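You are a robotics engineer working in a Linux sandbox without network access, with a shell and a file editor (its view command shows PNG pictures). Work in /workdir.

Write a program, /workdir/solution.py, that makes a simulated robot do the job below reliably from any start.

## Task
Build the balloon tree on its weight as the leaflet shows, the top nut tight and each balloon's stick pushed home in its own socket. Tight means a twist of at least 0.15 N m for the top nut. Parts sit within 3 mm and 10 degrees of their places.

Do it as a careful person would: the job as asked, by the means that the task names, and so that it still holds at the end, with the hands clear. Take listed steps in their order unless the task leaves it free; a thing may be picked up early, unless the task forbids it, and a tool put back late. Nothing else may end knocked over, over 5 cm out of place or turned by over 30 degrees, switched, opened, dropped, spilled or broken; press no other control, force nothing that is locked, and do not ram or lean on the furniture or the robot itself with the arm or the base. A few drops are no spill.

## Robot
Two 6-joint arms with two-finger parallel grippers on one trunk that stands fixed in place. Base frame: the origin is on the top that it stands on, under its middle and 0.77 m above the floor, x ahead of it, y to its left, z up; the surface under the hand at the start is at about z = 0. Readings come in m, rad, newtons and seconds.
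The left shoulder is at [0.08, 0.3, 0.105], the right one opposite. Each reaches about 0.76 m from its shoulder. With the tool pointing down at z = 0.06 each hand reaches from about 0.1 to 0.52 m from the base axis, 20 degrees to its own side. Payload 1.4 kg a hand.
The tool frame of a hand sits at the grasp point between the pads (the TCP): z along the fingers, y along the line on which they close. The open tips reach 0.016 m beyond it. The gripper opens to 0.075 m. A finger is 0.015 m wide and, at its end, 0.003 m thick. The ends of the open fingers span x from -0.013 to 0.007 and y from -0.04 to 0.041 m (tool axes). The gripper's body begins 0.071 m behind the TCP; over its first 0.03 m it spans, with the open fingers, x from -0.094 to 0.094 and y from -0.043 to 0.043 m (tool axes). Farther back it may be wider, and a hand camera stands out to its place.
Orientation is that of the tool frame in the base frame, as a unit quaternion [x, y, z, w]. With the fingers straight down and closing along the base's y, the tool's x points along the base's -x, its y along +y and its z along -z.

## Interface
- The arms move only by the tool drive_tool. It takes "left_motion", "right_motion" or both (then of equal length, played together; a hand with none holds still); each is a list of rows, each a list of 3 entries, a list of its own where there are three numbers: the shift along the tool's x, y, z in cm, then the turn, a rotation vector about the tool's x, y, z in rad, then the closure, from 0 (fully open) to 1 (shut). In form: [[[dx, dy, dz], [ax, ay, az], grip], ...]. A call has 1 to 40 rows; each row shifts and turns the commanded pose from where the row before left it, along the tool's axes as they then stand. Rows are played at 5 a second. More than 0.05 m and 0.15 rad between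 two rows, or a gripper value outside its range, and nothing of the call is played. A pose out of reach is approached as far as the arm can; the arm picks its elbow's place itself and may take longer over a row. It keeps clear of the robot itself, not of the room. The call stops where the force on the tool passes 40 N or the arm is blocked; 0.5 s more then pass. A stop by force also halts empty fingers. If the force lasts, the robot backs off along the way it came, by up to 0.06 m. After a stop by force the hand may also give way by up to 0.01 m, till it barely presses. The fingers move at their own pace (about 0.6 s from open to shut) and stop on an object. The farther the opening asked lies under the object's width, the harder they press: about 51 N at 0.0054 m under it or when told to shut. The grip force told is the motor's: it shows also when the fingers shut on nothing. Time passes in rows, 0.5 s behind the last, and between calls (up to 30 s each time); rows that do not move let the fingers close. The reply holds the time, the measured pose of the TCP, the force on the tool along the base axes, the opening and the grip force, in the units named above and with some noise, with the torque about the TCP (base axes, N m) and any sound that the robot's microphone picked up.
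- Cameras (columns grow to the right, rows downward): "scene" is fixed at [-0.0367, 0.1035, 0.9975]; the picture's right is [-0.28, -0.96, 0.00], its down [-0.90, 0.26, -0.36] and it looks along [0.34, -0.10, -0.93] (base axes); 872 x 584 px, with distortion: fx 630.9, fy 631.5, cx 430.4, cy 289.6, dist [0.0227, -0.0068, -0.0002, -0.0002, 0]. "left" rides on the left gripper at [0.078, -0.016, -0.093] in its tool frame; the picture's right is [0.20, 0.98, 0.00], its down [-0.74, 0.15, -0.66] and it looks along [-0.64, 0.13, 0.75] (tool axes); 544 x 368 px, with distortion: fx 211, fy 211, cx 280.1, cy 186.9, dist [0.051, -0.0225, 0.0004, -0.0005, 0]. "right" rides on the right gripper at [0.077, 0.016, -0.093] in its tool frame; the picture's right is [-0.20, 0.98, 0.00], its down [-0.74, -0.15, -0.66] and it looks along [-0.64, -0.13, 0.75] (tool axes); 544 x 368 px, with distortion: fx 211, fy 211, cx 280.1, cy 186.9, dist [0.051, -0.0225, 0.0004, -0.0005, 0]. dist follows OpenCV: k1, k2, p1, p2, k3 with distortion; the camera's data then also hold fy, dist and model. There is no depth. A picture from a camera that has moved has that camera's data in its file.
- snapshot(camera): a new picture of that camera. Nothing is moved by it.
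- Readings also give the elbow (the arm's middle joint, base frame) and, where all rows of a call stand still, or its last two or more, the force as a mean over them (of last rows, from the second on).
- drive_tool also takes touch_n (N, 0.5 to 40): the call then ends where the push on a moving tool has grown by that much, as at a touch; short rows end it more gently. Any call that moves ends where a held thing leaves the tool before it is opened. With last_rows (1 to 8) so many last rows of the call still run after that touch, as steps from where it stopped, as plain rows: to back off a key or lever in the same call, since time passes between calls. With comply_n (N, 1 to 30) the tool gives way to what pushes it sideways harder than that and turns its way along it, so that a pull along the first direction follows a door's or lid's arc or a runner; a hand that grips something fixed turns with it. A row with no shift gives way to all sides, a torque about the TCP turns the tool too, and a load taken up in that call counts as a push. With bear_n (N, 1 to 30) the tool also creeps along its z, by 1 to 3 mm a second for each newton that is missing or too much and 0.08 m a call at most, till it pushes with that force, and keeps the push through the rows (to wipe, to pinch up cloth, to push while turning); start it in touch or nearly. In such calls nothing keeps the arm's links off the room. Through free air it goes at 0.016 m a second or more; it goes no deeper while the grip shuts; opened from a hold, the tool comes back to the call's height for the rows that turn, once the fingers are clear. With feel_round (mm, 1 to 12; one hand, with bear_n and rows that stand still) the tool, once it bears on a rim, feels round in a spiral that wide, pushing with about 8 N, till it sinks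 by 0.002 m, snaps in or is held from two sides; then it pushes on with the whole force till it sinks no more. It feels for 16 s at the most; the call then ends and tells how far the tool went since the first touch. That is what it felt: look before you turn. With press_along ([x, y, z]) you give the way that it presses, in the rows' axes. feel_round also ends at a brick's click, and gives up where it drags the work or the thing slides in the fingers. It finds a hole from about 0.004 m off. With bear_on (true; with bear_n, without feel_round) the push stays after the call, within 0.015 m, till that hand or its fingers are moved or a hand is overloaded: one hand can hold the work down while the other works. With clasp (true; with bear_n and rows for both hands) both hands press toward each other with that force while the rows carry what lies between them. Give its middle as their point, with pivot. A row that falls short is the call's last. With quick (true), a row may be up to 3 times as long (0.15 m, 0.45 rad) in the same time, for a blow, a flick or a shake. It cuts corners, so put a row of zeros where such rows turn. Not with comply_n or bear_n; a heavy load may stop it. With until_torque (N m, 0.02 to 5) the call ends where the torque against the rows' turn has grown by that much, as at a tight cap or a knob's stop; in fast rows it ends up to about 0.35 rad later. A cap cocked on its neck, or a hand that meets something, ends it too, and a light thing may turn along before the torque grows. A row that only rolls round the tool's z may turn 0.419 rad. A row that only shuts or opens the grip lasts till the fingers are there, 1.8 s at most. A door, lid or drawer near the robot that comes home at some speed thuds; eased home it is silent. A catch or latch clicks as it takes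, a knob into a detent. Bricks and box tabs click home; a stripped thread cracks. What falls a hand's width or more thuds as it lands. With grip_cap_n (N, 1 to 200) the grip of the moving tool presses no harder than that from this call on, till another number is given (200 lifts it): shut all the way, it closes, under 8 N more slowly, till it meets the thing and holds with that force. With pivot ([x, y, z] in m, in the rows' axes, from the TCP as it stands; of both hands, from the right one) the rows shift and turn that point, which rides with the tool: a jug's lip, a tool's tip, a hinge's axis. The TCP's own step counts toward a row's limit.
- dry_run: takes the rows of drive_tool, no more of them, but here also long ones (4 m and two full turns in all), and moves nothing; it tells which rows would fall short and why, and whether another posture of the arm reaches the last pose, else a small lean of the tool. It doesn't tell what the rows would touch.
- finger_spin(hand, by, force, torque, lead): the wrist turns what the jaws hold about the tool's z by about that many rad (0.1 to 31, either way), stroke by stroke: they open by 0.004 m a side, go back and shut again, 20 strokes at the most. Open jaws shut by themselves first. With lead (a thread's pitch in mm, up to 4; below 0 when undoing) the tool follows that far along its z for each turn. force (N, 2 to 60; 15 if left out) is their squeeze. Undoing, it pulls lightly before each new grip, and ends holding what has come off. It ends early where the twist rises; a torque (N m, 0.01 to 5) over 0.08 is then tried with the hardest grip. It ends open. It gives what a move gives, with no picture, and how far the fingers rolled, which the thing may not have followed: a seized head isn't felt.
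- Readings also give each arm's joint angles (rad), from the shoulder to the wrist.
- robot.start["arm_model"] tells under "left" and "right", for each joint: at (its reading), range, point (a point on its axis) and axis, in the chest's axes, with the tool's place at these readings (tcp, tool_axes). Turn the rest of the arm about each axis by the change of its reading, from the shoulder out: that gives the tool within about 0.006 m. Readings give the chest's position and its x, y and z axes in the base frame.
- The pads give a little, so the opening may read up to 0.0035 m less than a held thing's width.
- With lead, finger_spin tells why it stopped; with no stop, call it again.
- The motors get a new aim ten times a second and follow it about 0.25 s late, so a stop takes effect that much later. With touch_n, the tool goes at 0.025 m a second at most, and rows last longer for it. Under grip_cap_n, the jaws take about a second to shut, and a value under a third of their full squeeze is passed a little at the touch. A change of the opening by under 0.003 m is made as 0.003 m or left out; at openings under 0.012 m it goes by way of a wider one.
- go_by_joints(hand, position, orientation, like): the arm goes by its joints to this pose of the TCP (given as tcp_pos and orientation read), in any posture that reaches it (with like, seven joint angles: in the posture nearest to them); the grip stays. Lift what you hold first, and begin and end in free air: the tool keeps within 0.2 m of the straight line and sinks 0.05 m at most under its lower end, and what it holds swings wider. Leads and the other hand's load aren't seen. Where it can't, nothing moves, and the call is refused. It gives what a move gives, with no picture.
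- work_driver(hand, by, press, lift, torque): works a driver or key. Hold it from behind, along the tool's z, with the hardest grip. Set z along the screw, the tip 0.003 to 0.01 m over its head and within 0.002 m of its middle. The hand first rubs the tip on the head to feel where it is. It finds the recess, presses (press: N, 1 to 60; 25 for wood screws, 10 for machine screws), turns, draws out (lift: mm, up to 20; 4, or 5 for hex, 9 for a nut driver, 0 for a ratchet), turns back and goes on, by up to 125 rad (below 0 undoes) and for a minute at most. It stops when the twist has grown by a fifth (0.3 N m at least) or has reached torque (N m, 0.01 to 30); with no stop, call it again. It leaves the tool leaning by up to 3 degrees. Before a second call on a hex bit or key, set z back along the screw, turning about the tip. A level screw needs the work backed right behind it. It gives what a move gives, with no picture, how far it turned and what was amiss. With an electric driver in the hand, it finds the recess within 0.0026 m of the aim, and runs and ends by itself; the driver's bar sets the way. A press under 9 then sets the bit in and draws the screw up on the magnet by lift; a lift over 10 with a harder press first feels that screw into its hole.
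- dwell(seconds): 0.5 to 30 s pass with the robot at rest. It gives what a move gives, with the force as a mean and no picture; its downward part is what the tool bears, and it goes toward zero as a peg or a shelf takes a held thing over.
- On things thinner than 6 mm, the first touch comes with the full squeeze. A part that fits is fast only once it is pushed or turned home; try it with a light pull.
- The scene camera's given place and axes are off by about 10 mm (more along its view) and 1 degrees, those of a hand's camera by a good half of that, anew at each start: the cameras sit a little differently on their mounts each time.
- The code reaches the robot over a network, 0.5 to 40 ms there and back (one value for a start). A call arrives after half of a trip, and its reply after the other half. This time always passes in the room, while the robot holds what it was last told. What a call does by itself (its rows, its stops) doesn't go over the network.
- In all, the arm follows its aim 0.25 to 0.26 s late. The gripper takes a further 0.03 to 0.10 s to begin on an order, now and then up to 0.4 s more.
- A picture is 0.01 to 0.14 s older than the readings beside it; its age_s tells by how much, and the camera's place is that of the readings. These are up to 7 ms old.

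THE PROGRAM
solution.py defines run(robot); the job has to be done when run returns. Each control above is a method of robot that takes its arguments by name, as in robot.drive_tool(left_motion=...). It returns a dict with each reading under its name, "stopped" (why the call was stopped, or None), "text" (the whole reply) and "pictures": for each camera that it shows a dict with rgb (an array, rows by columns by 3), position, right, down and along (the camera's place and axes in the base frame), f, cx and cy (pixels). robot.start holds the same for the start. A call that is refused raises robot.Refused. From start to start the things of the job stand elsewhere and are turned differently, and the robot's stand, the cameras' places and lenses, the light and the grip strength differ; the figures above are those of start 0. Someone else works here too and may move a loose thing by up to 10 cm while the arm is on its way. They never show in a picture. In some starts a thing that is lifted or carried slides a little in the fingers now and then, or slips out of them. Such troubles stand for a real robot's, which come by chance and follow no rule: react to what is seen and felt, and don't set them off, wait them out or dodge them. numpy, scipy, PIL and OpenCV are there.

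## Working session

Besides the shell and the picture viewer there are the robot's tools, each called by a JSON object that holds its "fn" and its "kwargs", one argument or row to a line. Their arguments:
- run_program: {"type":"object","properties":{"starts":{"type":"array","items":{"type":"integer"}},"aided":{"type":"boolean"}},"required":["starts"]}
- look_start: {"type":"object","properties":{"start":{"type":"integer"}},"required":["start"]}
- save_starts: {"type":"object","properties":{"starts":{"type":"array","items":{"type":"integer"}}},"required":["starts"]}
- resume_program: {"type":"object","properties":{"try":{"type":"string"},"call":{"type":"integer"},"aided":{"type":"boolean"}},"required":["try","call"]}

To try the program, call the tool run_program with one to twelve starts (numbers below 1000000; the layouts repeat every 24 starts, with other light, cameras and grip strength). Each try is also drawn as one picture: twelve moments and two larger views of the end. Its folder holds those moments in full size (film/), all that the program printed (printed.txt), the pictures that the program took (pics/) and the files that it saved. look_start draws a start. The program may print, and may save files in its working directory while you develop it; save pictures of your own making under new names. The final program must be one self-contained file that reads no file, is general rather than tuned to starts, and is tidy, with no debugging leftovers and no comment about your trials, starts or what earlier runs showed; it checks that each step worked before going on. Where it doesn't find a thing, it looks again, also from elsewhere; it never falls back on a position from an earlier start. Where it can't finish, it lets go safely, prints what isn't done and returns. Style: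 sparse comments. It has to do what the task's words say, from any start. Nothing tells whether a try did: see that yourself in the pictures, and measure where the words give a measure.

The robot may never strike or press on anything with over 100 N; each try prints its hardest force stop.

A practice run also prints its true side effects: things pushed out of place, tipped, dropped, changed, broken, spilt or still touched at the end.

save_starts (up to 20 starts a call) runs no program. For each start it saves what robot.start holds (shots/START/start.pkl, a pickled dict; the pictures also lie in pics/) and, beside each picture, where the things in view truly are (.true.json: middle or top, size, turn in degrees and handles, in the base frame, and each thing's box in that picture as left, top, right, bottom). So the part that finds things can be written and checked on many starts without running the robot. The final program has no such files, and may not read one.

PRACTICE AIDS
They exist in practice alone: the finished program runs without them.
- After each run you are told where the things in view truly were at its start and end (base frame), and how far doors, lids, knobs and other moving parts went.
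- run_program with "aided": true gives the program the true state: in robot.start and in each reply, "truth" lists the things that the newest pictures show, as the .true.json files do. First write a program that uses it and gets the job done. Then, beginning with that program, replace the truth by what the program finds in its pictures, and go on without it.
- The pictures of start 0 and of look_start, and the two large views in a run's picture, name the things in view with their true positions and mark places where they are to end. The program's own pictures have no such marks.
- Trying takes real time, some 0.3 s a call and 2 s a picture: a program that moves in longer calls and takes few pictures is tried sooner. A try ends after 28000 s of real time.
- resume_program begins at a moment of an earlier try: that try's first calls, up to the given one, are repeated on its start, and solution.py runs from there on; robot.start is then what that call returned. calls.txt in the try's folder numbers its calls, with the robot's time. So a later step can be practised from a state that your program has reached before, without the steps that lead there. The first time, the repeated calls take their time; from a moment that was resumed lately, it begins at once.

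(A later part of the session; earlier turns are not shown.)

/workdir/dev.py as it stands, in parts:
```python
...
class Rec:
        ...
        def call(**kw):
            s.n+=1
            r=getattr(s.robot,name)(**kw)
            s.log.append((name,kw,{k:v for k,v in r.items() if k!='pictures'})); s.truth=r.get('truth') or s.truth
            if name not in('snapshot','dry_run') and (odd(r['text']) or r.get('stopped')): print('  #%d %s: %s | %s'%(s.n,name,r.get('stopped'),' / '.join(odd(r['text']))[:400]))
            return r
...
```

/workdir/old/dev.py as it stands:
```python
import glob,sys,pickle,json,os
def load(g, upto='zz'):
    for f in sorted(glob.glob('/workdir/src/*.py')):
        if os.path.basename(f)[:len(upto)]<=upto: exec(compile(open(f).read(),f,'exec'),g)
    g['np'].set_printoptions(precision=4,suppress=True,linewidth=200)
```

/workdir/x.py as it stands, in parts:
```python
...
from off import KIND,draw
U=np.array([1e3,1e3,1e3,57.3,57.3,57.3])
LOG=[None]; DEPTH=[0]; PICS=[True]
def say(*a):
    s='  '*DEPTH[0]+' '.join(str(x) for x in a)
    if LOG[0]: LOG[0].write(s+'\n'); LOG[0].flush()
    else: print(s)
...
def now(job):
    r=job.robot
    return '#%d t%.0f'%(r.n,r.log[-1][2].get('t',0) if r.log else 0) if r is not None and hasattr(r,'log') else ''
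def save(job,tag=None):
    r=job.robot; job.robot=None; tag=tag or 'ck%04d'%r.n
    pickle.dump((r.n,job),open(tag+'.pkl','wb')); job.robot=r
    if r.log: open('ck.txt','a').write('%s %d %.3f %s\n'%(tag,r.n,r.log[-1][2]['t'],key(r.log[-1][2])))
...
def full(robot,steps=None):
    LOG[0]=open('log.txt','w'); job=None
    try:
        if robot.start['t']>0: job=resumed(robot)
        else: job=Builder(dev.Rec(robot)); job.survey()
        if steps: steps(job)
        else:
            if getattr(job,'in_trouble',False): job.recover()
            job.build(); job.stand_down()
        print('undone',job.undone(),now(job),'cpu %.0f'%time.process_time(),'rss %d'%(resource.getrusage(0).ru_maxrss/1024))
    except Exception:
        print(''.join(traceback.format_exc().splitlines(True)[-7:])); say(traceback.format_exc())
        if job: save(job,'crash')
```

{"fn": "run_program", "kwargs": {
  "starts": [21,2,0,1],
  "aided": true
}}

```text
start 21: the program crashed; ended at 83 s after 46 calls; force stops 0; side effects: none; picture: runs/033_start21/film.png
truly, at the start (base frame, m): balloon weight middle [0.306, 0.058, 0.064], turned -51.0 degrees; pegged bow middle [0.23, -0.213, 0.025], turned -90.0 degrees; spacer sleeve middle [0.282, -0.089, 0.03], turned -60.0 degrees; four-socket hub middle [0.38, -0.131, 0.032], turned -90.0 degrees; spacer sleeve middle [0.45, -0.157, 0.012], turned -151.0 degrees; two-socket hub middle [0.356, -0.242, 0.03], turned 74.0 degrees; pink heart balloon middle [0.272, 0.355, 0.073], turned -85.0 degrees; pink heart balloon middle [0.342, 0.216, 0.073], turned -74.0 degrees; teal round balloon middle [0.196, 0.32, 0.076], turned -89.0 degrees; teal round balloon middle [0.413, 0.248, 0.076], turned -89.0 degrees; purple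 heart balloon middle [0.197, 0.214, 0.073], turned -89.0 degrees; purple heart balloon middle [0.341, 0.32, 0.073], turned -67.0 degrees; gold star balloon middle [0.414, 0.358, 0.07], turned -89.0 degrees; top nut middle [0.257, -0.301, 0.013], turned -63.0 degrees; balloon block middle [0.307, 0.285, 0.011], turned -89.0 degrees; hub board middle [0.305, -0.168, 0.009], turned -90.0 degrees
truly, at the end (base frame, m): balloon weight middle [0.306, 0.058, 0.064], turned -51.0 degrees; pegged bow middle [0.23, -0.213, 0.025], turned -90.0 degrees; spacer sleeve middle [0.282, -0.089, 0.03], turned -60.0 degrees; four-socket hub middle [0.38, -0.131, 0.032], turned -90.0 degrees; spacer sleeve middle [0.45, -0.157, 0.012], turned -151.0 degrees; two-socket hub middle [0.356, -0.242, 0.03], turned 74.0 degrees; pink heart balloon middle [0.272, 0.355, 0.073], turned -85.0 degrees; pink heart balloon middle [0.342, 0.216, 0.073], turned -74.0 degrees; teal round balloon middle [0.196, 0.32, 0.076], turned -89.0 degrees; teal round balloon middle [0.413, 0.248, 0.076], turned -89.0 degrees; purple heart balloon middle [0.197, 0.214, 0.073], turned -89.0 degrees; purple heart balloon middle [0.341, 0.32, 0.073], turned -67.0 degrees; gold star balloon middle [0.414, 0.358, 0.07], turned -89.0 degrees; top nut middle [0.257, -0.301, 0.013], turned -63.0 degrees; hair roller middle [0.25, -0.704, 0.133], turned -180.0 degrees; hair roller middle [0.3, -0.704, 0.133], turned -180.0 degrees
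truly, parts that move: white drawer unit top drawer slides from 0 (shut) to 250 (open) mm: 0 at the start, 0 to 0 on the way, 0 at the end
  File "/workdir/x.py", line 96, in advance
    save(s); say('== ck',now(s),'cpu %.0f'%time.process_time()); return _adv(s)
    ~~~~^^^
  File "/workdir/x.py", line 18, in save
    if r.log: open('ck.txt','a').write('%s %d %.3f %s\n'%(tag,r.n,r.log[-1][2]['t'],key(r.log[-1][2])))
                                                                  ~~~~~~~~~~~~^^^^^
KeyError: 't'

Traceback (most recent call last):
  File "/workdir/x.py", line 112, in full
    job.build(); job.stand_down()
    ~~~~~~~~~^^
  File "/workdir/sol.py", line 2570, in build
    self.advance()
    ~~~~~~~~~~~~^^
  File "/workdir/x.py", line 96, in advance
    save(s); say('== ck',now(s),'cpu %.0f'%time.process_time()); return _adv(s)
    ~~~~^^^
  File "/workdir/x.py", line 18, in save
    if r.log: open('ck.txt','a').write('%s %d %.3f %s\n'%(tag,r.n,r.log[-1][2]['t'],key(r.log[-1][2])))
                                                                  ~~~~~~~~~~~~^^^^^
KeyError: 't'

During handling of the above exception, another exception occurred:

Traceback (most recent call last):
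  File "/workdir/exp3.py", line 2, in run
    def run(robot): full(robot)
                    ~~~~^^^^^^^
  File "/workdir/x.py", line 116, in full
    if job: save(job,'crash')
            ~~~~^^^^^^^^^^^^^
  File "/workdir/x.py", line 18, in save
    if r.log: open('ck.txt','a').write('%s %d %.3f %s\n'%(tag,r.n,r.log[-1][2]['t'],key(r.log[-1][2])))
                                                                  ~~~~~~~~~~~~^^^^^
KeyError: 't'

start 2: the program crashed; ended at 81 s after 46 calls; force stops 0; side effects: none; picture: runs/033_start2/film.png
truly, at the start (base frame, m): balloon weight middle [0.252, 0.028, 0.064], turned -9.0 degrees; pegged bow middle [0.229, -0.318, 0.016], turned 63.0 degrees; spacer sleeve middle [0.254, -0.146, 0.03], turned -49.0 degrees; four-socket hub middle [0.38, -0.181, 0.032], turned -90.0 degrees; spacer sleeve middle [0.386, -0.297, 0.03], turned -2.0 degrees; two-socket hub middle [0.31, -0.197, 0.031], turned -67.0 degrees; pink heart balloon middle [0.272, 0.316, 0.073], turned -91.0 degrees; pink heart balloon middle [0.344, 0.175, 0.073], turned -90.0 degrees; teal round balloon middle [0.199, 0.283, 0.076], turned -90.0 degrees; teal round balloon middle [0.416, 0.207, 0.076], turned -88.0 degrees; purple heart balloon middle [0.2, 0.175, 0.073], turned -90.0 degrees; purple heart balloon middle [0.344, 0.283, 0.073], turned -90.0 degrees; gold star balloon middle [0.471, 0.365, 0.012], turned -173.0 degrees; top nut middle [0.339, -0.327, 0.013], turned -107.0 degrees; balloon block middle [0.31, 0.246, 0.011], turned -90.0 degrees; hub board middle [0.305, -0.218, 0.009], turned -90.0 degrees
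truly, at the end (base frame, m): balloon weight middle [0.252, 0.028, 0.064], turned -9.0 degrees; pegged bow middle [0.229, -0.318, 0.016], turned 63.0 degrees; spacer sleeve middle [0.254, -0.146, 0.03], turned -49.0 degrees; four-socket hub middle [0.38, -0.181, 0.032], turned -90.0 degrees; spacer sleeve middle [0.386, -0.297, 0.03], turned -2.0 degrees; two-socket hub middle [0.31, -0.197, 0.031], turned -67.0 degrees; pink heart balloon middle [0.272, 0.316, 0.073], turned -91.0 degrees; pink heart balloon middle [0.344, 0.175, 0.073], turned -90.0 degrees; teal round balloon middle [0.199, 0.283, 0.076], turned -90.0 degrees; teal round balloon middle [0.416, 0.207, 0.076], turned -88.0 degrees; purple heart balloon middle [0.2, 0.175, 0.073], turned -90.0 degrees; purple heart balloon middle [0.344, 0.283, 0.073], turned -90.0 degrees; gold star balloon middle [0.471, 0.365, 0.012], turned -173.0 degrees; top nut middle [0.339, -0.327, 0.013], turned -107.0 degrees; hair roller middle [0.25, -0.754, 0.133], turned -180.0 degrees; hair roller middle [0.3, -0.754, 0.133], turned -180.0 degrees
truly, parts that move: white drawer unit top drawer slides from 0 (shut) to 250 (open) mm: 0 at the start, 0 to 0 on the way, 0 at the end
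  File "/workdir/x.py", line 96, in advance
    save(s); say('== ck',now(s),'cpu %.0f'%time.process_time()); return _adv(s)
    ~~~~^^^
  File "/workdir/x.py", line 18, in save
    if r.log: open('ck.txt','a').write('%s %d %.3f %s\n'%(tag,r.n,r.log[-1][2]['t'],key(r.log[-1][2])))
                                                                  ~~~~~~~~~~~~^^^^^
KeyError: 't'

Traceback (most recent call last):
  File "/workdir/x.py", line 112, in full
    job.build(); job.stand_down()
    ~~~~~~~~~^^
  File "/workdir/sol.py", line 2570, in build
    self.advance()
    ~~~~~~~~~~~~^^
  File "/workdir/x.py", line 96, in advance
    save(s); say('== ck',now(s),'cpu %.0f'%time.process_time()); return _adv(s)
    ~~~~^^^
  File "/workdir/x.py", line 18, in save
    if r.log: open('ck.txt','a').write('%s %d %.3f %s\n'%(tag,r.n,r.log[-1][2]['t'],key(r.log[-1][2])))
                                                                  ~~~~~~~~~~~~^^^^^
KeyError: 't'

During handling of the above exception, another exception occurred:

Traceback (most recent call last):
  File "/workdir/exp3.py", line 2, in run
    def run(robot): full(robot)
                    ~~~~^^^^^^^
  File "/workdir/x.py", line 116, in full
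    if job: save(job,'crash')
            ~~~~^^^^^^^^^^^^^
  File "/workdir/x.py", line 18, in save
    if r.log: open('ck.txt','a').write('%s %d %.3f %s\n'%(tag,r.n,r.log[-1][2]['t'],key(r.log[-1][2])))
                                                                  ~~~~~~~~~~~~^^^^^
KeyError: 't'

start 0: the program crashed; ended at 83 s after 46 calls; force stops 0; side effects: none; picture: runs/033_start0/film.png
truly, at the start (base frame, m): balloon weight middle [0.358, -0.004, 0.064], turned 22.0 degrees; pegged bow middle [0.281, -0.364, 0.018], turned -58.0 degrees; spacer sleeve middle [0.231, -0.2, 0.03], turned -76.0 degrees; four-socket hub middle [0.381, -0.173, 0.032], turned -88.0 degrees; spacer sleeve middle [0.426, -0.311, 0.011], turned -8.0 degrees; two-socket hub middle [0.233, -0.148, 0.031], turned 161.0 degrees; pink heart balloon middle [0.266, 0.308, 0.073], turned -86.0 degrees; pink heart balloon middle [0.351, 0.169, 0.073], turned -86.0 degrees; teal round balloon middle [0.198, 0.267, 0.076], turned -86.0 degrees; teal round balloon middle [0.445, 0.217, 0.034], turned 135.0 degrees; purple heart balloon middle [0.206, 0.159, 0.073], turned -86.0 degrees; purple heart balloon middle [0.341, 0.278, 0.073], turned -86.0 degrees; gold star balloon middle [0.412, 0.316, 0.07], turned -85.0 degrees; top nut middle [0.32, -0.419, 0.013], turned -88.0 degrees; balloon block middle [0.31, 0.238, 0.011], turned -86.0 degrees; hub board middle [0.307, -0.212, 0.009], turned -88.0 degrees
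truly, at the end (base frame, m): balloon weight middle [0.358, -0.004, 0.064], turned 22.0 degrees; pegged bow middle [0.281, -0.364, 0.018], turned -58.0 degrees; spacer sleeve middle [0.231, -0.2, 0.03], turned -76.0 degrees; four-socket hub middle [0.381, -0.173, 0.032], turned -88.0 degrees; spacer sleeve middle [0.426, -0.311, 0.011], turned -8.0 degrees; two-socket hub middle [0.233, -0.148, 0.031], turned 161.0 degrees; pink heart balloon middle [0.266, 0.308, 0.073], turned -86.0 degrees; pink heart balloon middle [0.351, 0.169, 0.073], turned -86.0 degrees; teal round balloon middle [0.198, 0.267, 0.076], turned -86.0 degrees; teal round balloon middle [0.445, 0.217, 0.034], turned 135.0 degrees; purple heart balloon middle [0.206, 0.159, 0.073], turned -86.0 degrees; purple heart balloon middle [0.341, 0.278, 0.073], turned -86.0 degrees; gold star balloon middle [0.412, 0.316, 0.07], turned -85.0 degrees; top nut middle [0.32, -0.419, 0.013], turned -88.0 degrees; hair roller middle [0.25, -0.754, 0.133], turned -180.0 degrees; hair roller middle [0.3, -0.754, 0.133], turned -180.0 degrees
truly, parts that move: white drawer unit top drawer slides from 0 (shut) to 250 (open) mm: 0 at the start, 0 to 0 on the way, 0 at the end
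  File "/workdir/x.py", line 96, in advance
    save(s); say('== ck',now(s),'cpu %.0f'%time.process_time()); return _adv(s)
    ~~~~^^^
  File "/workdir/x.py", line 18, in save
    if r.log: open('ck.txt','a').write('%s %d %.3f %s\n'%(tag,r.n,r.log[-1][2]['t'],key(r.log[-1][2])))
                                                                  ~~~~~~~~~~~~^^^^^
KeyError: 't'

Traceback (most recent call last):
  File "/workdir/x.py", line 112, in full
    job.build(); job.stand_down()
    ~~~~~~~~~^^
  File "/workdir/sol.py", line 2570, in build
    self.advance()
    ~~~~~~~~~~~~^^
  File "/workdir/x.py", line 96, in advance
    save(s); say('== ck',now(s),'cpu %.0f'%time.process_time()); return _adv(s)
    ~~~~^^^
  File "/workdir/x.py", line 18, in save
    if r.log: open('ck.txt','a').write('%s %d %.3f %s\n'%(tag,r.n,r.log[-1][2]['t'],key(r.log[-1][2])))
                                                                  ~~~~~~~~~~~~^^^^^
KeyError: 't'

During handling of the above exception, another exception occurred:

Traceback (most recent call last):
  File "/workdir/exp3.py", line 2, in run
    def run(robot): full(robot)
                    ~~~~^^^^^^^
  File "/workdir/x.py", line 116, in full
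    if job: save(job,'crash')
            ~~~~^^^^^^^^^^^^^
  File "/workdir/x.py", line 18, in save
    if r.log: open('ck.txt','a').write('%s %d %.3f %s\n'%(tag,r.n,r.log[-1][2]['t'],key(r.log[-1][2])))
                                                                  ~~~~~~~~~~~~^^^^^
KeyError: 't'

start 1: the program crashed; ended at 158 s after 89 calls; force stops 0; side effects: none; picture: runs/033_start1/film.png
truly, at the start (base frame, m): balloon weight middle [0.243, 0.037, 0.064], turned 21.0 degrees; pegged bow middle [0.244, -0.319, 0.02], turned 79.0 degrees; spacer sleeve middle [0.351, -0.222, 0.03], turned 69.0 degrees; four-socket hub middle [0.385, -0.123, 0.032], turned -87.0 degrees; spacer sleeve middle [0.39, 0.013, 0.012], turned 105.0 degrees; two-socket hub middle [0.268, -0.172, 0.031], turned 20.0 degrees; pink heart balloon middle [0.26, 0.365, 0.073], turned -87.0 degrees; pink heart balloon middle [0.339, 0.225, 0.073], turned -32.0 degrees; teal round balloon middle [0.19, 0.325, 0.076], turned -87.0 degrees; teal round balloon middle [0.409, 0.261, 0.076], turned -87.0 degrees; purple heart balloon middle [0.183, 0.144, 0.011], turned 110.0 degrees; purple heart balloon middle [0.334, 0.335, 0.073], turned -77.0 degrees; gold star balloon middle [0.407, 0.371, 0.07], turned -87.0 degrees; top nut middle [0.299, -0.277, 0.013], turned -27.0 degrees; balloon block middle [0.302, 0.294, 0.011], turned -87.0 degrees; hub board middle [0.313, -0.164, 0.009], turned -87.0 degrees
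truly, at the end (base frame, m): balloon weight middle [0.243, 0.037, 0.064], turned 21.0 degrees; pegged bow middle [0.244, -0.319, 0.02], turned 79.0 degrees; spacer sleeve middle [0.351, -0.222, 0.03], turned 69.0 degrees; four-socket hub middle [0.385, -0.123, 0.032], turned -87.0 degrees; spacer sleeve middle [0.39, 0.013, 0.012], turned 105.0 degrees; two-socket hub middle [0.268, -0.172, 0.031], turned 20.0 degrees; pink heart balloon middle [0.26, 0.365, 0.073], turned -87.0 degrees; pink heart balloon middle [0.339, 0.225, 0.073], turned -32.0 degrees; teal round balloon middle [0.19, 0.325, 0.076], turned -87.0 degrees; teal round balloon middle [0.409, 0.261, 0.076], turned -87.0 degrees; purple heart balloon middle [0.183, 0.144, 0.011], turned 110.0 degrees; purple heart balloon middle [0.334, 0.335, 0.073], turned -77.0 degrees; gold star balloon middle [0.407, 0.371, 0.07], turned -87.0 degrees; top nut middle [0.299, -0.277, 0.013], turned -27.0 degrees; hair roller middle [0.25, -0.704, 0.133], turned -180.0 degrees; hair roller middle [0.3, -0.704, 0.133], turned -180.0 degrees
truly, parts that move: white drawer unit top drawer slides from 0 (shut) to 250 (open) mm: 0 at the start, 0 to 0 on the way, 0 at the end
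  File "/workdir/x.py", line 96, in advance
    save(s); say('== ck',now(s),'cpu %.0f'%time.process_time()); return _adv(s)
    ~~~~^^^
  File "/workdir/x.py", line 18, in save
    if r.log: open('ck.txt','a').write('%s %d %.3f %s\n'%(tag,r.n,r.log[-1][2]['t'],key(r.log[-1][2])))
                                                                  ~~~~~~~~~~~~^^^^^
KeyError: 't'

Traceback (most recent call last):
  File "/workdir/x.py", line 112, in full
    job.build(); job.stand_down()
    ~~~~~~~~~^^
  File "/workdir/sol.py", line 2570, in build
    self.advance()
    ~~~~~~~~~~~~^^
  File "/workdir/x.py", line 96, in advance
    save(s); say('== ck',now(s),'cpu %.0f'%time.process_time()); return _adv(s)
    ~~~~^^^
  File "/workdir/x.py", line 18, in save
    if r.log: open('ck.txt','a').write('%s %d %.3f %s\n'%(tag,r.n,r.log[-1][2]['t'],key(r.log[-1][2])))
                                                                  ~~~~~~~~~~~~^^^^^
KeyError: 't'

During handling of the above exception, another exception occurred:

Traceback (most recent call last):
  File "/workdir/exp3.py", line 2, in run
    def run(robot): full(robot)
                    ~~~~^^^^^^^
  File "/workdir/x.py", line 116, in full
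    if job: save(job,'crash')
            ~~~~^^^^^^^^^^^^^
  File "/workdir/x.py", line 18, in save
    if r.log: open('ck.txt','a').write('%s %d %.3f %s\n'%(tag,r.n,r.log[-1][2]['t'],key(r.log[-1][2])))
                                                                  ~~~~~~~~~~~~^^^^^
KeyError: 't'
```

```bash
cd /workdir; python - <<'E'
s=open('x.py').read()
s=s.replace("""    return '#%d t%.0f'%(r.n,r.log[-1][2].get('t',0) if r.log else 0) if""","""    return '#%d t%.0f'%(r.n,next((l[2]['t'] for l in r.log[::-1] if 't' in l[2]),0)) if""")
s=s.replace("""    r=job.robot; job.robot=None; tag=tag or 'ck%04d'%r.n
""","""    r=job.robot
    if r.log and 't' not in r.log[-1][2]: job.call('dwell',seconds=.5)
    job.robot=None; tag=tag or 'ck%04d'%r.n
""")
s=s.replace("print(''.join(traceback.format_exc().splitlines(True)[-7:]))","print(''.join(traceback.format_exc().splitlines(True)[-4:]))")
open('x.py','w').write(s)
E
for s in 21 2 0 1; do cat runs/033_start$s/log.txt | head -5 | cut -c1-700; done
```

```text
survey  #0 t0
  gather (. . . . . . .) -> purple[195 210   5]/t2 purple[338 320   5]/t2 teal[411 245   5]/t1 teal[195 319   5]/t2 pink[339 211   5]/t2 pink[266 354   5]/t1 star[410 355   3]/t0 bow[ 223 -216   18]/t0 nut[ 250 -304   13]/t90 hub4[ 374 -134   18]/t0 hub2[ 349 -245   19]/t1 sleeve[ 443 -161   12]/t1 sleeve[276 -92  29]/t1 missing {} #46 t0 cpu5
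Traceback (most recent call last):
  File "/workdir/x.py", line 112, in full
    job.build(); job.stand_down()
survey  #0 t0
  gather (. . . . . . .) -> purple[204 173   5]/t2 purple[346 282   5]/t1 teal[418 205   5]/t1 teal[203 283   6]/t2 pink[347 172   5]/t2 pink[276 316   5]/t2 star[464 428   4]/t82 bow[ 228 -319   10]/t0 nut[ 339 -328   13]/t90 hub4[ 380 -183   18]/t0 hub2[ 310 -198   19]/t0 sleeve[ 386 -298   30]/t1 sleeve[ 254 -147   30]/t1 missing {} #46 t0 cpu5
Traceback (most recent call last):
  File "/workdir/x.py", line 112, in full
    job.build(); job.stand_down()
survey  #0 t0
  gather (. . . . . . .) -> purple[203 160   5]/t2 purple[338 280   5]/t2 teal[492 268  26]/t83 teal[194 269   5]/t1 pink[346 171   5]/t0 pink[264 309   5]/t2 star[409 320   3]/t1 bow[ 281 -361   23]/t129 nut[ 314 -417   14]/t89 hub4[ 376 -171   18]/t0 hub2[ 228 -146   19]/t0 sleeve[ 226 -198   30]/t0 sleeve[ 421 -309   11]/t90 missing {} #46 t0 cpu5
Traceback (most recent call last):
  File "/workdir/x.py", line 112, in full
    job.build(); job.stand_down()
survey  #0 t0
  gather (. . . . . . .) -> purple[247 167   5]/t83 purple[336 335   5]/t1 teal[412 262   5]/t1 teal[193 329   5]/t1 pink[264 367   5]/t2 pink[342 226   5]/t1 star[407 373   3]/t0 bow[ 245 -317   26]/t179 nut[ 300 -275   13]/t90 hub4[ 386 -121   18]/t0 hub2[ 269 -169   19]/t4 sleeve[391  15  12]/t0 sleeve[ 352 -220   30]/t0 missing {} #89 t0 cpu5
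Traceback (most recent call last):
  File "/workdir/x.py", line 112, in full
    job.build(); job.stand_down()
```

{"fn": "run_program", "kwargs": {
  "starts": [21],
  "aided": true
}}

```text
start 21: the program ran to its end; ended at 133 s after 71 calls; force stops 0; side effects: none; picture: runs/034_start21/film.png
truly, at the start (base frame, m): balloon weight middle [0.306, 0.058, 0.064], turned -51.0 degrees; pegged bow middle [0.23, -0.213, 0.025], turned -90.0 degrees; spacer sleeve middle [0.282, -0.089, 0.03], turned -60.0 degrees; four-socket hub middle [0.38, -0.131, 0.032], turned -90.0 degrees; spacer sleeve middle [0.45, -0.157, 0.012], turned -151.0 degrees; two-socket hub middle [0.356, -0.242, 0.03], turned 74.0 degrees; pink heart balloon middle [0.272, 0.355, 0.073], turned -85.0 degrees; pink heart balloon middle [0.342, 0.216, 0.073], turned -74.0 degrees; teal round balloon middle [0.196, 0.32, 0.076], turned -89.0 degrees; teal round balloon middle [0.413, 0.248, 0.076], turned -89.0 degrees; purple heart balloon middle [0.197, 0.214, 0.073], turned -89.0 degrees; purple heart balloon middle [0.341, 0.32, 0.073], turned -67.0 degrees; gold star balloon middle [0.414, 0.358, 0.07], turned -89.0 degrees; top nut middle [0.257, -0.301, 0.013], turned -63.0 degrees; balloon block middle [0.307, 0.285, 0.011], turned -89.0 degrees; hub board middle [0.305, -0.168, 0.009], turned -90.0 degrees
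truly, at the end (base frame, m): balloon weight middle [0.303, 0.06, 0.064], turned -32.0 degrees; pegged bow middle [0.23, -0.213, 0.025], turned -90.0 degrees; spacer sleeve middle [0.282, -0.089, 0.03], turned -60.0 degrees; four-socket hub middle [0.38, -0.131, 0.032], turned -90.0 degrees; spacer sleeve middle [0.45, -0.157, 0.012], turned -151.0 degrees; two-socket hub middle [0.356, -0.242, 0.03], turned 74.0 degrees; pink heart balloon middle [0.272, 0.355, 0.073], turned -85.0 degrees; pink heart balloon middle [0.342, 0.216, 0.073], turned -74.0 degrees; teal round balloon middle [0.196, 0.32, 0.076], turned -89.0 degrees; teal round balloon middle [0.413, 0.248, 0.076], turned -89.0 degrees; purple heart balloon middle [0.197, 0.214, 0.073], turned -89.0 degrees; purple heart balloon middle [0.341, 0.32, 0.073], turned -67.0 degrees; gold star balloon middle [0.414, 0.358, 0.07], turned -89.0 degrees; top nut middle [0.257, -0.301, 0.013], turned -63.0 degrees; hub board middle [0.305, -0.168, 0.009], turned -90.0 degrees; balloon block middle [0.307, 0.285, 0.011], turned -89.0 degrees
truly, parts that move: white drawer unit top drawer slides from 0 (shut) to 250 (open) mm: 0 at the start, 0 to 0 on the way, 0 at the end
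  File "/workdir/sol.py", line 1063, in __init__
    uv, _, inside = shot.project(self.P.reshape(-1, 3))
                                 ~~~~~~~~~~~~~~^^^^^^^
ValueError: cannot reshape array of size 390224 into shape (3)
```

```bash
cd /workdir; cat runs/034_start21/log.txt | cut -c1-260 | tail -40
```

```text
  take left weight rod/a24/z70 [301  55   0] #48 t92
      look #51 l: weight 322/0.63
      look #53 l: weight 316/0.64
    grip left weight rod/a24/z70 [0 0 0] (left) -> gap9.7 F[0 0 3] #56 t112 
  look #62 l+s: weight 408/0.67
== ck #63 t120 cpu 19
examine bow #64 t120
  look #69 r+r: weight 130/0.40
Traceback (most recent call last):
  File "/workdir/x.py", line 114, in full
    job.build(); job.stand_down()
    ~~~~~~~~~^^
  File "/workdir/sol.py", line 2570, in build
    self.advance()
    ~~~~~~~~~~~~^^
  File "/workdir/x.py", line 98, in advance
    save(s); say('== ck',now(s),'cpu %.0f'%time.process_time()); return _adv(s)
                                                                        ~~~~^^^
  File "/workdir/sol.py", line 2534, in advance
    return self.examine(unsure[0])
           ~~~~~~~~~~~~^^^^^^^^^^^
  File "/workdir/x.py", line 50, in g
    try: r=f(s,*a,**k)
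           ~^^^^^^^^^^
  File "/workdir/sol.py", line 1879, in examine
    found = self.gather(shots + [self.snap('scene')], {thing.kind: 1}, low=point - 0.1, high=point + 0.1)
  File "/workdir/x.py", line 50, in g
    try: r=f(s,*a,**k)
           ~^^^^^^^^^^
  File "/workdir/sol.py", line 1791, in gather
    for kind, _, T, sigma in find_parts(wanted or self.missing(), shots, known, known[:2], **region):
                             ~~~~~~~~~~^^^^^^^^^^^^^^^^^^^^^^^^^^^^^^^^^^^^^^^^^^^^^^^^^^^^^^^^^^^^^
  File "/workdir/sol.py", line 1087, in find_parts
    ballot, known, found = Ballot(shots, low, high), list(known), []
                           ~~~~~~^^^^^^^^^^^^^^^^^^
  File "/workdir/sol.py", line 1063, in __init__
    uv, _, inside = shot.project(self.P.reshape(-1, 3))
                                 ~~~~~~~~~~~~~~^^^^^^^
ValueError: cannot reshape array of size 390224 into shape (3)
```

```bash
cd /workdir; sed -i 's/low=point - 0.1, high=point + 0.1)/low=point[:2] - 0.12, high=point[:2] + 0.12)/' src/j_watch.py
python - <<'E'
s=open('x.py').read()
s=s.replace("say('== ck',now(s),'cpu %.0f'%time.process_time())","say('== ck',now(s),'cpu %.0f wall %.0f'%(time.process_time(),time.time()-T0))").replace("U=np.array","T0=time.time()\nU=np.array",1)
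open('x.py','w').write(s)
E
cat runs/034_start21/ck.txt; ls -la --time-style=full-iso runs/034_start21/ runs/034_start21/pics | awk '{print $7,$9}' | grep -v json | sort | cut -c1-8,19- | awk 'NR%3==1' | head -30
```

```text
ck0047 47 92.200 0.230,0.473,0.262,0.231,-0.471,0.260
ck0063 63 120.100 0.286,0.059,0.113,0.231,-0.471,0.262
crash 71 132.600 0.286,0.058,0.115,0.244,-0.173,0.070
 
 
00:00:00 000_right.png
00:00:00 006_left.png
00:00:00 014_left.png
00:00:00 021_left.png
00:00:00 029_left.png
00:00:00 038_right.png
00:00:00 045_right.png
00:00:00 053_right.png
00:00:00 061_scene.png
00:00:00 077_left.png
00:00:00 083_right.png
00:00:00 calls.txt
04:01:33 solution.py
04:04:27 look_53l.jpg
04:05:02 look_67r.jpg
04:05:05 pics
04:05:06 crash.pkl
04:05:23 .
```

{"fn": "resume_program", "kwargs": {
  "try": "034_start21",
  "call": 63,
  "aided": true
}}

```text
start 21: the program ran to its end; ended at 2432 s after 1769 calls; force stops 0; side effects: none; picture: runs/035_start21/film.png
truly, at the start (base frame, m): balloon weight middle [0.306, 0.058, 0.064], turned -51.0 degrees; pegged bow middle [0.23, -0.213, 0.025], turned -90.0 degrees; spacer sleeve middle [0.282, -0.089, 0.03], turned -60.0 degrees; four-socket hub middle [0.38, -0.131, 0.032], turned -90.0 degrees; spacer sleeve middle [0.45, -0.157, 0.012], turned -151.0 degrees; two-socket hub middle [0.356, -0.242, 0.03], turned 74.0 degrees; pink heart balloon middle [0.272, 0.355, 0.073], turned -85.0 degrees; pink heart balloon middle [0.342, 0.216, 0.073], turned -74.0 degrees; teal round balloon middle [0.196, 0.32, 0.076], turned -89.0 degrees; teal round balloon middle [0.413, 0.248, 0.076], turned -89.0 degrees; purple heart balloon middle [0.197, 0.214, 0.073], turned -89.0 degrees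; purple heart balloon middle [0.341, 0.32, 0.073], turned -67.0 degrees; gold star balloon middle [0.414, 0.358, 0.07], turned -89.0 degrees; top nut middle [0.257, -0.301, 0.013], turned -63.0 degrees; balloon block middle [0.307, 0.285, 0.011], turned -89.0 degrees; hub board middle [0.305, -0.168, 0.009], turned -90.0 degrees
truly, at the end (base frame, m): balloon weight middle [0.294, 0.0, 0.064], turned -66.0 degrees; pegged bow middle [0.251, -0.019, 0.042], turned -65.0 degrees; spacer sleeve middle [0.294, 0.0, 0.087], turned -123.0 degrees; four-socket hub middle [0.294, 0.0, 0.072], turned -162.0 degrees; two-socket hub middle [0.294, 0.0, 0.111], turned 108.0 degrees; pink heart balloon middle [0.261, -0.066, 0.109], turned 130.0 degrees; pink heart balloon middle [0.228, 0.034, 0.109], turned -94.0 degrees; teal round balloon middle [0.423, 0.501, 0.012], turned -41.0 degrees; teal round balloon middle [0.464, -0.413, 0.012], turned 4.0 degrees; purple heart balloon middle [0.313, -0.059, 0.161], turned -95.0 degrees; purple heart balloon middle [0.19, 0.06, 0.012], turned -47.0 degrees; gold star balloon middle [0.291, 0.003, 0.198], turned 22.0 degrees; top nut middle [0.294, 0.0, 0.134], turned -77.0 degrees; hair roller middle [0.25, -0.704, 0.133], turned -180.0 degrees; hair roller middle [0.3, -0.704, 0.133], turned -180.0 degrees; hair roller middle [0.35, -0.704, 0.133], turned -180.0 degrees
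truly, parts that move: white drawer unit top drawer slides from 0 (shut) to 250 (open) mm: 0 at the start, 0 to 0 on the way, 0 at the end; white drawer unit middle drawer slides from 0 (shut) to 250 (open) mm: -0 at the start, -0 to -0 on the way, -0 at the end; sand satin eyeshadow palette lid turns from 0 (shut) to 115 (open) degrees: -0 at the start, -0 to -0 on the way, -0 at the end
Setback: no way was found to bring the bow in
Setback: the bow does not go in
Setback: the left purple heart does not go in
Setback: the left purple heart does not go in
Setback: the left purple heart does not go in
Setback: the left purple heart does not go in
Setback: the left purple heart does not go in
Setback: the left purple heart does not go in
Setback: the left purple heart does not go in
Setback: the right purple heart does not go in
Setback: the weight is not where it was
Setback: no way was found to bring the left teal balloon in
Setback: no way was found to bring the left teal balloon in
Setback: no way was found to bring the left teal balloon in
Setback: no way was found to bring the left teal balloon in
Setback: no way was found to bring the left teal balloon in
Setback: no way was found to bring the left teal balloon in
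Setback: no way was found to bring the left teal balloon in
Setback: no way was found to bring the left teal balloon in
Setback: the fingers did not shut on the teal
undone ['left teal balloon'] #1832 t2432 cpu 166 rss 267
```

```bash
cd /workdir; wc runs/035_start21/log.txt; grep -v "look #\|turn_nut" runs/035_start21/log.txt | cut -c1-210 | head -150
```

```text
 1002 11550 65808 runs/035_start21/log.txt
resumed (np.float64(0.0), '/workdir/runs/034_start21/ck0063.pkl')
== ck #63 t0 cpu 1 wall 99
examine bow #64 t0
  gather (. . .) {'bow': 1} -> bow[ 223 -217   17]/t1 missing {} #70 t132 
== ck #71 t134 cpu 2 wall 121
examine sleeve #72 t134
  gather (. . .) {'sleeve': 1} -> sleeve[ 443 -163   11]/t0 missing {} #77 t146 
== ck #78 t147 cpu 3 wall 141
examine sleeve #79 t147
  gather (. . .) {'sleeve': 1} -> sleeve[276 -93  30]/t0 missing {} #84 t159 
== ck #85 t160 cpu 4 wall 161
choose (<lower sleeve> <bow>) (bow sleeve sleeve) -> (<lower sleeve> sleeve right body/a36/z4 [ 443 -162   12] None) #86 t160 
take right sleeve body/a36/z4 [ 443 -162   12] #86 t160
  grip right sleeve body/a36/z4 [0 0 0] (right) -> gap20.9 F[-1 -1  1] #95 t175 
load sleeve moved [-1.1 -0.  -0.1  0.1  0.4 -0.1] gap20.9 F[ 0 -1 -4]
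== ck #98 t178 cpu 5 wall 179
choose (<lower sleeve> <bow>) (sleeve) -> (<lower sleeve> sleeve right held/a31/z0 None None) #98 t178 
put right <lower sleeve> #98 t178
  load sleeve moved [ 0.  -0.1  0.2 -0.3 -0.5 -0.2] gap20.9 F[-4 -6 -5]
  line_up right <lower sleeve> [0 0 0] (left right) -> rel[-0.5 -0.1 96.6  0.4 -0.6 -1.7] gap20.9 F[ 0 -2  2] #116 t205 
    sink right <lower sleeve> [0 0 0] 0.0846 -> True rel[-0.2  2.2 83.4  0.1  0.1  0. ] gap20.9 F[0 0 4] #117 t207 
    sink right <lower sleeve> [0 0 0] 0.0746 -> True rel[-0.8  0.5 73.9 -0.2  0.   0. ] gap20.9 F[-1  1  4] #118 t208 
    sink right <lower sleeve> [0 0 0] 0 -> True rel[ 0.3  0.6 -0.1 -0.2 -0.1 -0.2] gap20.9 F[1 0 4] #119 t212 
    load sleeve moved [-0.1 -0.  -0.  -0.3  1.4  0.1] gap20.9 F[1 0 0]
  slide_home right <lower sleeve> [0 0 0] (left right) -> True rel[-0.4  0.6 -0.   0.8  1.1 -0.1] gap20.9 F[1 0 0] #123 t214 
  -> off [ 0.1 -0.4 -0.2  0.5 -0.1  0.3] TRUE weight [303, 60, 64] y-32.0 t0 | sleeve [282, -89, 30] y-60.0 t0 | sleeve [303, 59, 47] y-176.0 t0  
== ck #129 t218 cpu 7 wall 245
choose (<bow>) (bow) -> None #130 t218 
== ck (trouble) #131 t219
recover  #131 t219
  find_weight  #133 t221
    -> False [299  57   0]  
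== ck #137 t222 cpu 7 wall 252
examine bow #138 t222
  gather (. . .) {'bow': 1} -> bow[ 223 -216   17]/t0 missing {} #144 t234 
== ck #145 t235 cpu 8 wall 272
choose (<bow>) (bow) -> (<bow> bow right dome/a-35/z8 [ 223 -216   18] None) #146 t235 
take right bow dome/a-35/z8 [ 223 -216   18] #146 t235
  grip right bow dome/a-35/z8 [0 0 0] (right) -> gap38.2 F[0 2 4] #156 t256 
load bow moved [ 0.1  0.  -0.4 -0.   0.2 -0.4] gap38.2 F[-2  0 -3]
== ck #159 t258 cpu 9 wall 297
choose (<bow>) (bow) -> (<bow> bow right held/a-34/z0 None None) #159 t258 
put right <bow> #159 t258
  load bow moved [-0.8  0.1  0.3 -0.2 -0.9 -0.9] gap38.2 F[ 0 -8 -1]
  line_up right <bow> [0 0 0] (left right) -> rel[-0.3  0.4 16.1  0.1 -0.   0.4] gap38.2 F[-1 -3  1] #169 t270 
    sink right <bow> [0 0 0] 0.0045 -> False rel[-1.8 -1.5 10.5 -1.   0.9  0. ] gap38.2 F[-1  1  6] #176 t290 
  slide_home right <bow> [0 0 0] (left right) -> False rel[-1.8 -1.5 10.5 -1.   0.9  0. ] gap38.2 F[-1  1  6] #176 t290 
  load bow moved [-0.2  0.1  0.1 -0.3 -0.1 -0.6] gap38.2 F[ 0 -1 -5]
  line_up right <bow> [0 0 0] (left right) -> rel[-0.1 -0.  16.6  0.5 -0.4  0.3] gap38.2 F[1 0 0] #185 t293 
    sink right <bow> [0 0 0] 0.0045 -> False rel[-2.8 -1.3 10.3 -1.   1.  -0.2] gap38.2 F[-2 -9  2] #192 t313 
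  slide_home right <bow> [0 0 0] (left right) -> False rel[-2.8 -1.3 10.3 -1.   1.  -0.2] gap38.2 F[-2 -9  2] #192 t313 
  load bow moved [-0.2  0.   0.3 -0.2  0.1 -0.3] gap38.2 F[ 0  0 -5]
  line_up right <bow> [0 0 0] (left right) -> rel[-0.3  0.5 15.8  0.5 -0.8  0.1] gap38.2 F[0 0 1] #205 t320 
    sink right <bow> [0 0 0] 0.0045 -> False rel[-2.7 -0.8  9.6 -0.8  0.9 -0.3] gap38.2 F[ 0 -9  2] #212 t340 
  slide_home right <bow> [0 0 0] (left right) -> False rel[-2.7 -0.8  9.6 -0.8  0.9 -0.3] gap38.2 F[ 0 -9  2] #212 t340 
  load bow moved [ 0.  -0.   0.2  0.  -0.3 -0.2] gap38.2 F[ 0  0 -4]
  !! the bow does not go in (in put) #215 t341
== ck (trouble) #216 t343
recover  #216 t343
  find_weight  #218 t344
    -> False [298  57   0]  
== ck #222 t346 cpu 12 wall 432
choose (<bow>) (bow) -> (<bow> bow right held/a-36/z0 None None) #222 t346 
put right <bow> #222 t346
  load bow moved [-0.4  0.2 -0.7 -0.   3.2  0.4] gap38.2 F[ 0 -6 -1]
  line_up right <bow> [0 0 0] (left right) -> rel[ 0.1  0.4 14.8  0.3  1.2 -0.8] gap38.2 F[ 0 -2  3] #238 t363 
    sink right <bow> [0 0 0] 0.0045 -> True rel[-0.4  2.3  2.3  0.6  0.3 -0. ] gap38.2 F[-2  7  0] #239 t365 
    sink right <bow> [0 0 0] 0 -> True rel[-0.2  2.4 -0.4  0.7  0.2  0.3] gap38.2 F[-2  1  3] #240 t366 
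    load bow moved [-0.2 -0.  -0.2 -0.   0.   0. ] gap38.2 F[ 1 -2  0]
  slide_home right <bow> [0 0 0] (left right) -> True rel[ 0.3  2.2 -1.1  0.7  0.1  0.2] gap38.2 F[ 1 -2  0] #244 t368 
  -> off [-0.5 -0.3 -0.1  0.3 -0.1  0. ] TRUE weight [303, 60, 64] y-32.0 t0 | bow [278, 19, 42] y-30.0 t0  
== ck #250 t372 cpu 13 wall 479
examine hub4 #251 t372
  gather (. . .) {'hub4': 1} -> hub4[ 374 -135   18]/t0 missing {} #257 t386 
== ck #258 t388 cpu 14 wall 501
choose (<four-socket hub>) (hub4) -> (<four-socket hub> hub4 left socket/a-24/z17 [ 374 -135   19] None) #259 t388 
take left hub4 socket/a-24/z17 [ 374 -135   19] #259 t388
  grip left hub4 socket/a-24/z17 [0 0 0] (left) -> gap12.6 F[-7  9 -1] #267 t401 
load hub4 moved [-0.4 -0.1  1.   0.2  0.   0.1] gap12.6 F[-2  1 -4]
== ck #270 t404 cpu 15 wall 522
choose (<four-socket hub>) (hub4) -> (<four-socket hub> hub4 left held/a-19/z0 None None) #270 t404 
put left <four-socket hub> #270 t404
  load hub4 moved [ 0.1 -0.1  0.2 -0.3 -0.2 -0.2] gap12.6 F[ 5 -5  4]
  line_up left <four-socket hub> [0 0 0] (left right) -> rel[ 0.  -0.4 71.5  0.1  0.   1. ] gap12.6 F[-2  3  0] #283 t417 
    sink left <four-socket hub> [0 0 0] 0.0613 -> True rel[ 0.5  1.2 58.   0.6 -0.1  0.2] gap12.6 F[ 4 -4  3] #284 t419 
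    sink left <four-socket hub> [0 0 0] 0.0513 -> True rel[-0.1  0.4 47.6  0.4 -0.  -0. ] gap12.6 F[ 5 -5  3] #285 t420 
    sink left <four-socket hub> [0 0 0] 0 -> True rel[-0.1  0.4 -0.2  0.  -0.  -0. ] gap12.6 F[1 2 5] #286 t423 
    load hub4 moved [ 0.1 -0.1 -0.   0.2 -0.4 -0. ] gap12.6 F[ 1 -1  1]
  slide_home left <four-socket hub> [0 0 0] (left right) -> True rel[-0.2  0.2 -0.2 -0.2  0.4 -0. ] gap12.6 F[ 1 -1  1] #290 t424 
  -> off [-0.2  0.1  0.1 -0.2 -0.2 -0. ] TRUE weight [303, 60, 64] y-32.0 t0 | hub4 [303, 60, 72] y-122.0 t0  
== ck #296 t429 cpu 16 wall 570
choose (<upper sleeve>) (sleeve) -> (<upper sleeve> sleeve left body/a24/z4 [276 -93  29] None) #297 t429 
take left sleeve body/a24/z4 [276 -93  29] #297 t429
  grip left sleeve body/a24/z4 [0 0 0] (left) -> gap20.9 F[ 0 -3  0] #307 t445 
load sleeve moved [-2.2  0.1  0.3  0.2 -0.5 -0.5] gap20.9 F[ 0  0 -4]
== ck #310 t448 cpu 17 wall 591
choose (<upper sleeve>) (sleeve) -> (<upper sleeve> sleeve left held/a-20/z0 None None) #310 t448 
put left <upper sleeve> #310 t448
  load sleeve moved [ 0.6  0.  -0.6  0.6 -0.1  1.1] gap20.9 F[-3  5 -5]
  line_up left <upper sleeve> [0 0 0] (left right) -> rel[-0.4  0.4 53.8 -0.2 -0.3 -0.9] gap20.9 F[ 2 -1  2] #324 t462 
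    sink left <upper sleeve> [0 0 0] 0.0436 -> True rel[ 0.7  0.1 40.4 -0.4 -0.5 -0.2] gap20.9 F[ 5 -3  2] #325 t464 
    sink left <upper sleeve> [0 0 0] 0.0336 -> True rel[-0.1 -0.1 30.5 -0.4 -0.4 -0. ] gap20.9 F[ 4 -4  3] #326 t466 
    sink left <upper sleeve> [0 0 0] 0 -> True rel[-0.2  0.5 -0.1  0.1  0.   0.3] gap20.5 F[ 4 -2  3] #327 t467 
    load sleeve moved [ 0.2 -0.  -0.3 -0.4  0.5 -0.5] gap20.5 F[-1  0  0]
  slide_home left <upper sleeve> [0 0 0] (left right) -> True rel[ 0.1  0.3 -0.3 -0.2 -0.2  0.7] gap20.5 F[-1  0  0] #331 t469 
  -> off [-0.1 -0.2 -0.3  0.4 -0.4  0.3] TRUE weight [303, 60, 64] y-32.0 t0 | sleeve [303, 60, 88] y-82.0 t0 | sleeve [303, 59, 47] y-176.0 t0  
== ck #337 t474 cpu 19 wall 639
examine hub2 #338 t474
  gather (. . .) {'hub2': 1} -> hub2[ 349 -245   18]/t1 missing {} #343 t483 
== ck #344 t484 cpu 20 wall 656
choose (<two-socket hub>) (hub2) -> (<two-socket hub> hub2 right socket/a-11/z14 [ 349 -246   19] (body/a48/z10 [286 -45 152])) #345 t484 
take right hub2 socket/a-11/z14 [ 349 -246   19] #345 t484
  grip right hub2 socket/a-11/z14 [0 0 0] (right) -> gap12.6 F[ 4 -5 -1] #355 t500 
load hub2 moved [-0.2 -0.1 -0.2 -0.   1.  -2.5] gap12.6 F[-2 -1 -4]
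== ck #358 t503 cpu 21 wall 678
choose (<two-socket hub>) (hub2) -> (<two-socket hub> hub2 right held/a-42/z0 None (socket/a12/z14 [470 -79 117])) #358 t503 
hand_over right socket/a12/z14 [470 -79 117] #358 t503
  load hub2 moved [-0.1 -0.   0.2 -0.1  0.2 -0.1] gap12.6 F[-8  0  0]
  load hub2 moved [ 0.5  0.1 -0.8 -0.1 -0.5 -0. ] gap12.6 F[-7  0  0]
  grip left hub2 socket/a12/z14 [0 0 0] (left right) -> gap12.6 F[-6  6  0] #371 t515 
  load hub2 moved [-0.1 -0.   0.5 -0.2  0.1  0.1] gap12.6 F[-5  5  0]
== ck #376 t519 cpu 21 wall 714
choose (<two-socket hub>) (hub2) -> (<two-socket hub> hub2 left held/a44/z0 None None) #376 t519 
put left <two-socket hub> #376 t519
  load hub2 moved [-0.2  0.   0.   0.3  0.2  0.5] gap12.6 F[1 0 2]
  line_up left <two-socket hub> [0 0 0] (left right) -> rel[ 0.3 -0.1 32.9 -0.1 -0.2  0.1] gap12.6 F[ 4 -2  2] #387 t529 
    sink left <two-socket hub> [0 0 0] 0.0203 -> True rel[-0.6  0.3 17.3  0.4  0.4 -0.2] gap12.6 F[0 1 4] #388 t532 
    sink left <two-socket hub> [0 0 0] 0.0103 -> True rel[-0.2 -0.   9.9  0.   0.1  0. ] gap12.6 F[ 3 -2  3] #389 t533 
    sink left <two-socket hub> [0 0 0] 0 -> True rel[ 0.4 -0.2 -0.3 -0.   0.  -0. ] gap12.6 F[0 0 5] #390 t534 
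    load hub2 moved [ 0.1 -0.1 -0.  -0.  -0.4 -0.9] gap12.6 F[-3  3  0]
  slide_home left <two-socket hub> [0 0 0] (left right) -> True rel[ 0.2 -0.5 -0.2 -0.8 -0.7  0.6] gap12.6 F[-3  3  0] #394 t536 
  -> off [ 0.  -0.2 -0.7 -0.2  0.2  0.7] TRUE weight [303, 60, 64] y-32.0 t0 | hub2 [304, 60, 111] y149.0 t0  
== ck #400 t541 cpu 23 wall 759
examine nut #401 t541
  gather (. . .) {'nut': 1} -> nut[ 249 -305   13]/t89 missing {} #406 t551 
== ck #407 t553 cpu 24 wall 778
choose (<top nut>) (nut) -> (<top nut> nut right body/a72/z0 [ 249 -305   14] None) #408 t553 
take right nut body/a72/z0 [ 249 -305   14] #408 t553
  grip right nut body/a72/z0 [0 0 0] (right) -> gap24.8 F[6 2 0] #416 t562 
load nut moved [-0.2 -0.3 -0.  -0.1  1.3  0.8] gap24.8 F[-2  0 -4]
== ck #419 t565 cpu 24 wall 796
choose (<top nut>) (nut) -> (<top nut> nut right held/a0/z0 None None) #419 t565 
put right <top nut> #419 t565
  load nut moved [-0.2 -0.2  0.4 -0.5 -0.2  0. ] gap24.8 F[-1  1  3]
  line_up right <top nut> [0 0 0] (left right) -> rel[ 0.2 -0.2 13.5 -0.3  1.7  1.6] gap24.8 F[ 0 -1  3] #435 t588 
    sink right <top nut> [0 0 0] 0.0072 -> True rel[-0.   0.1  6.9  0.1  0.   0.4] gap24.8 F[1 2 6] #436 t590 
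    load nut moved [-0.2 -0.2  0.3 -0.5  1.1  0.2] gap24.8 F[1 2 6]
  slide_home right <top nut> [0 0 0] (left right) -> True rel[-0.4 -0.3  7.   1.1 -0.3  0.8] gap24.8 F[1 2 6] #438 t590 
  -> off [-0.   0.4  7.4  0.2 -0.7  1.7] TRUE weight [304, 60, 64] y-32.0 t0 | nut [304, 60, 141] y-26.0 t0  
== ck #444 t594 cpu 26 wall 859
```

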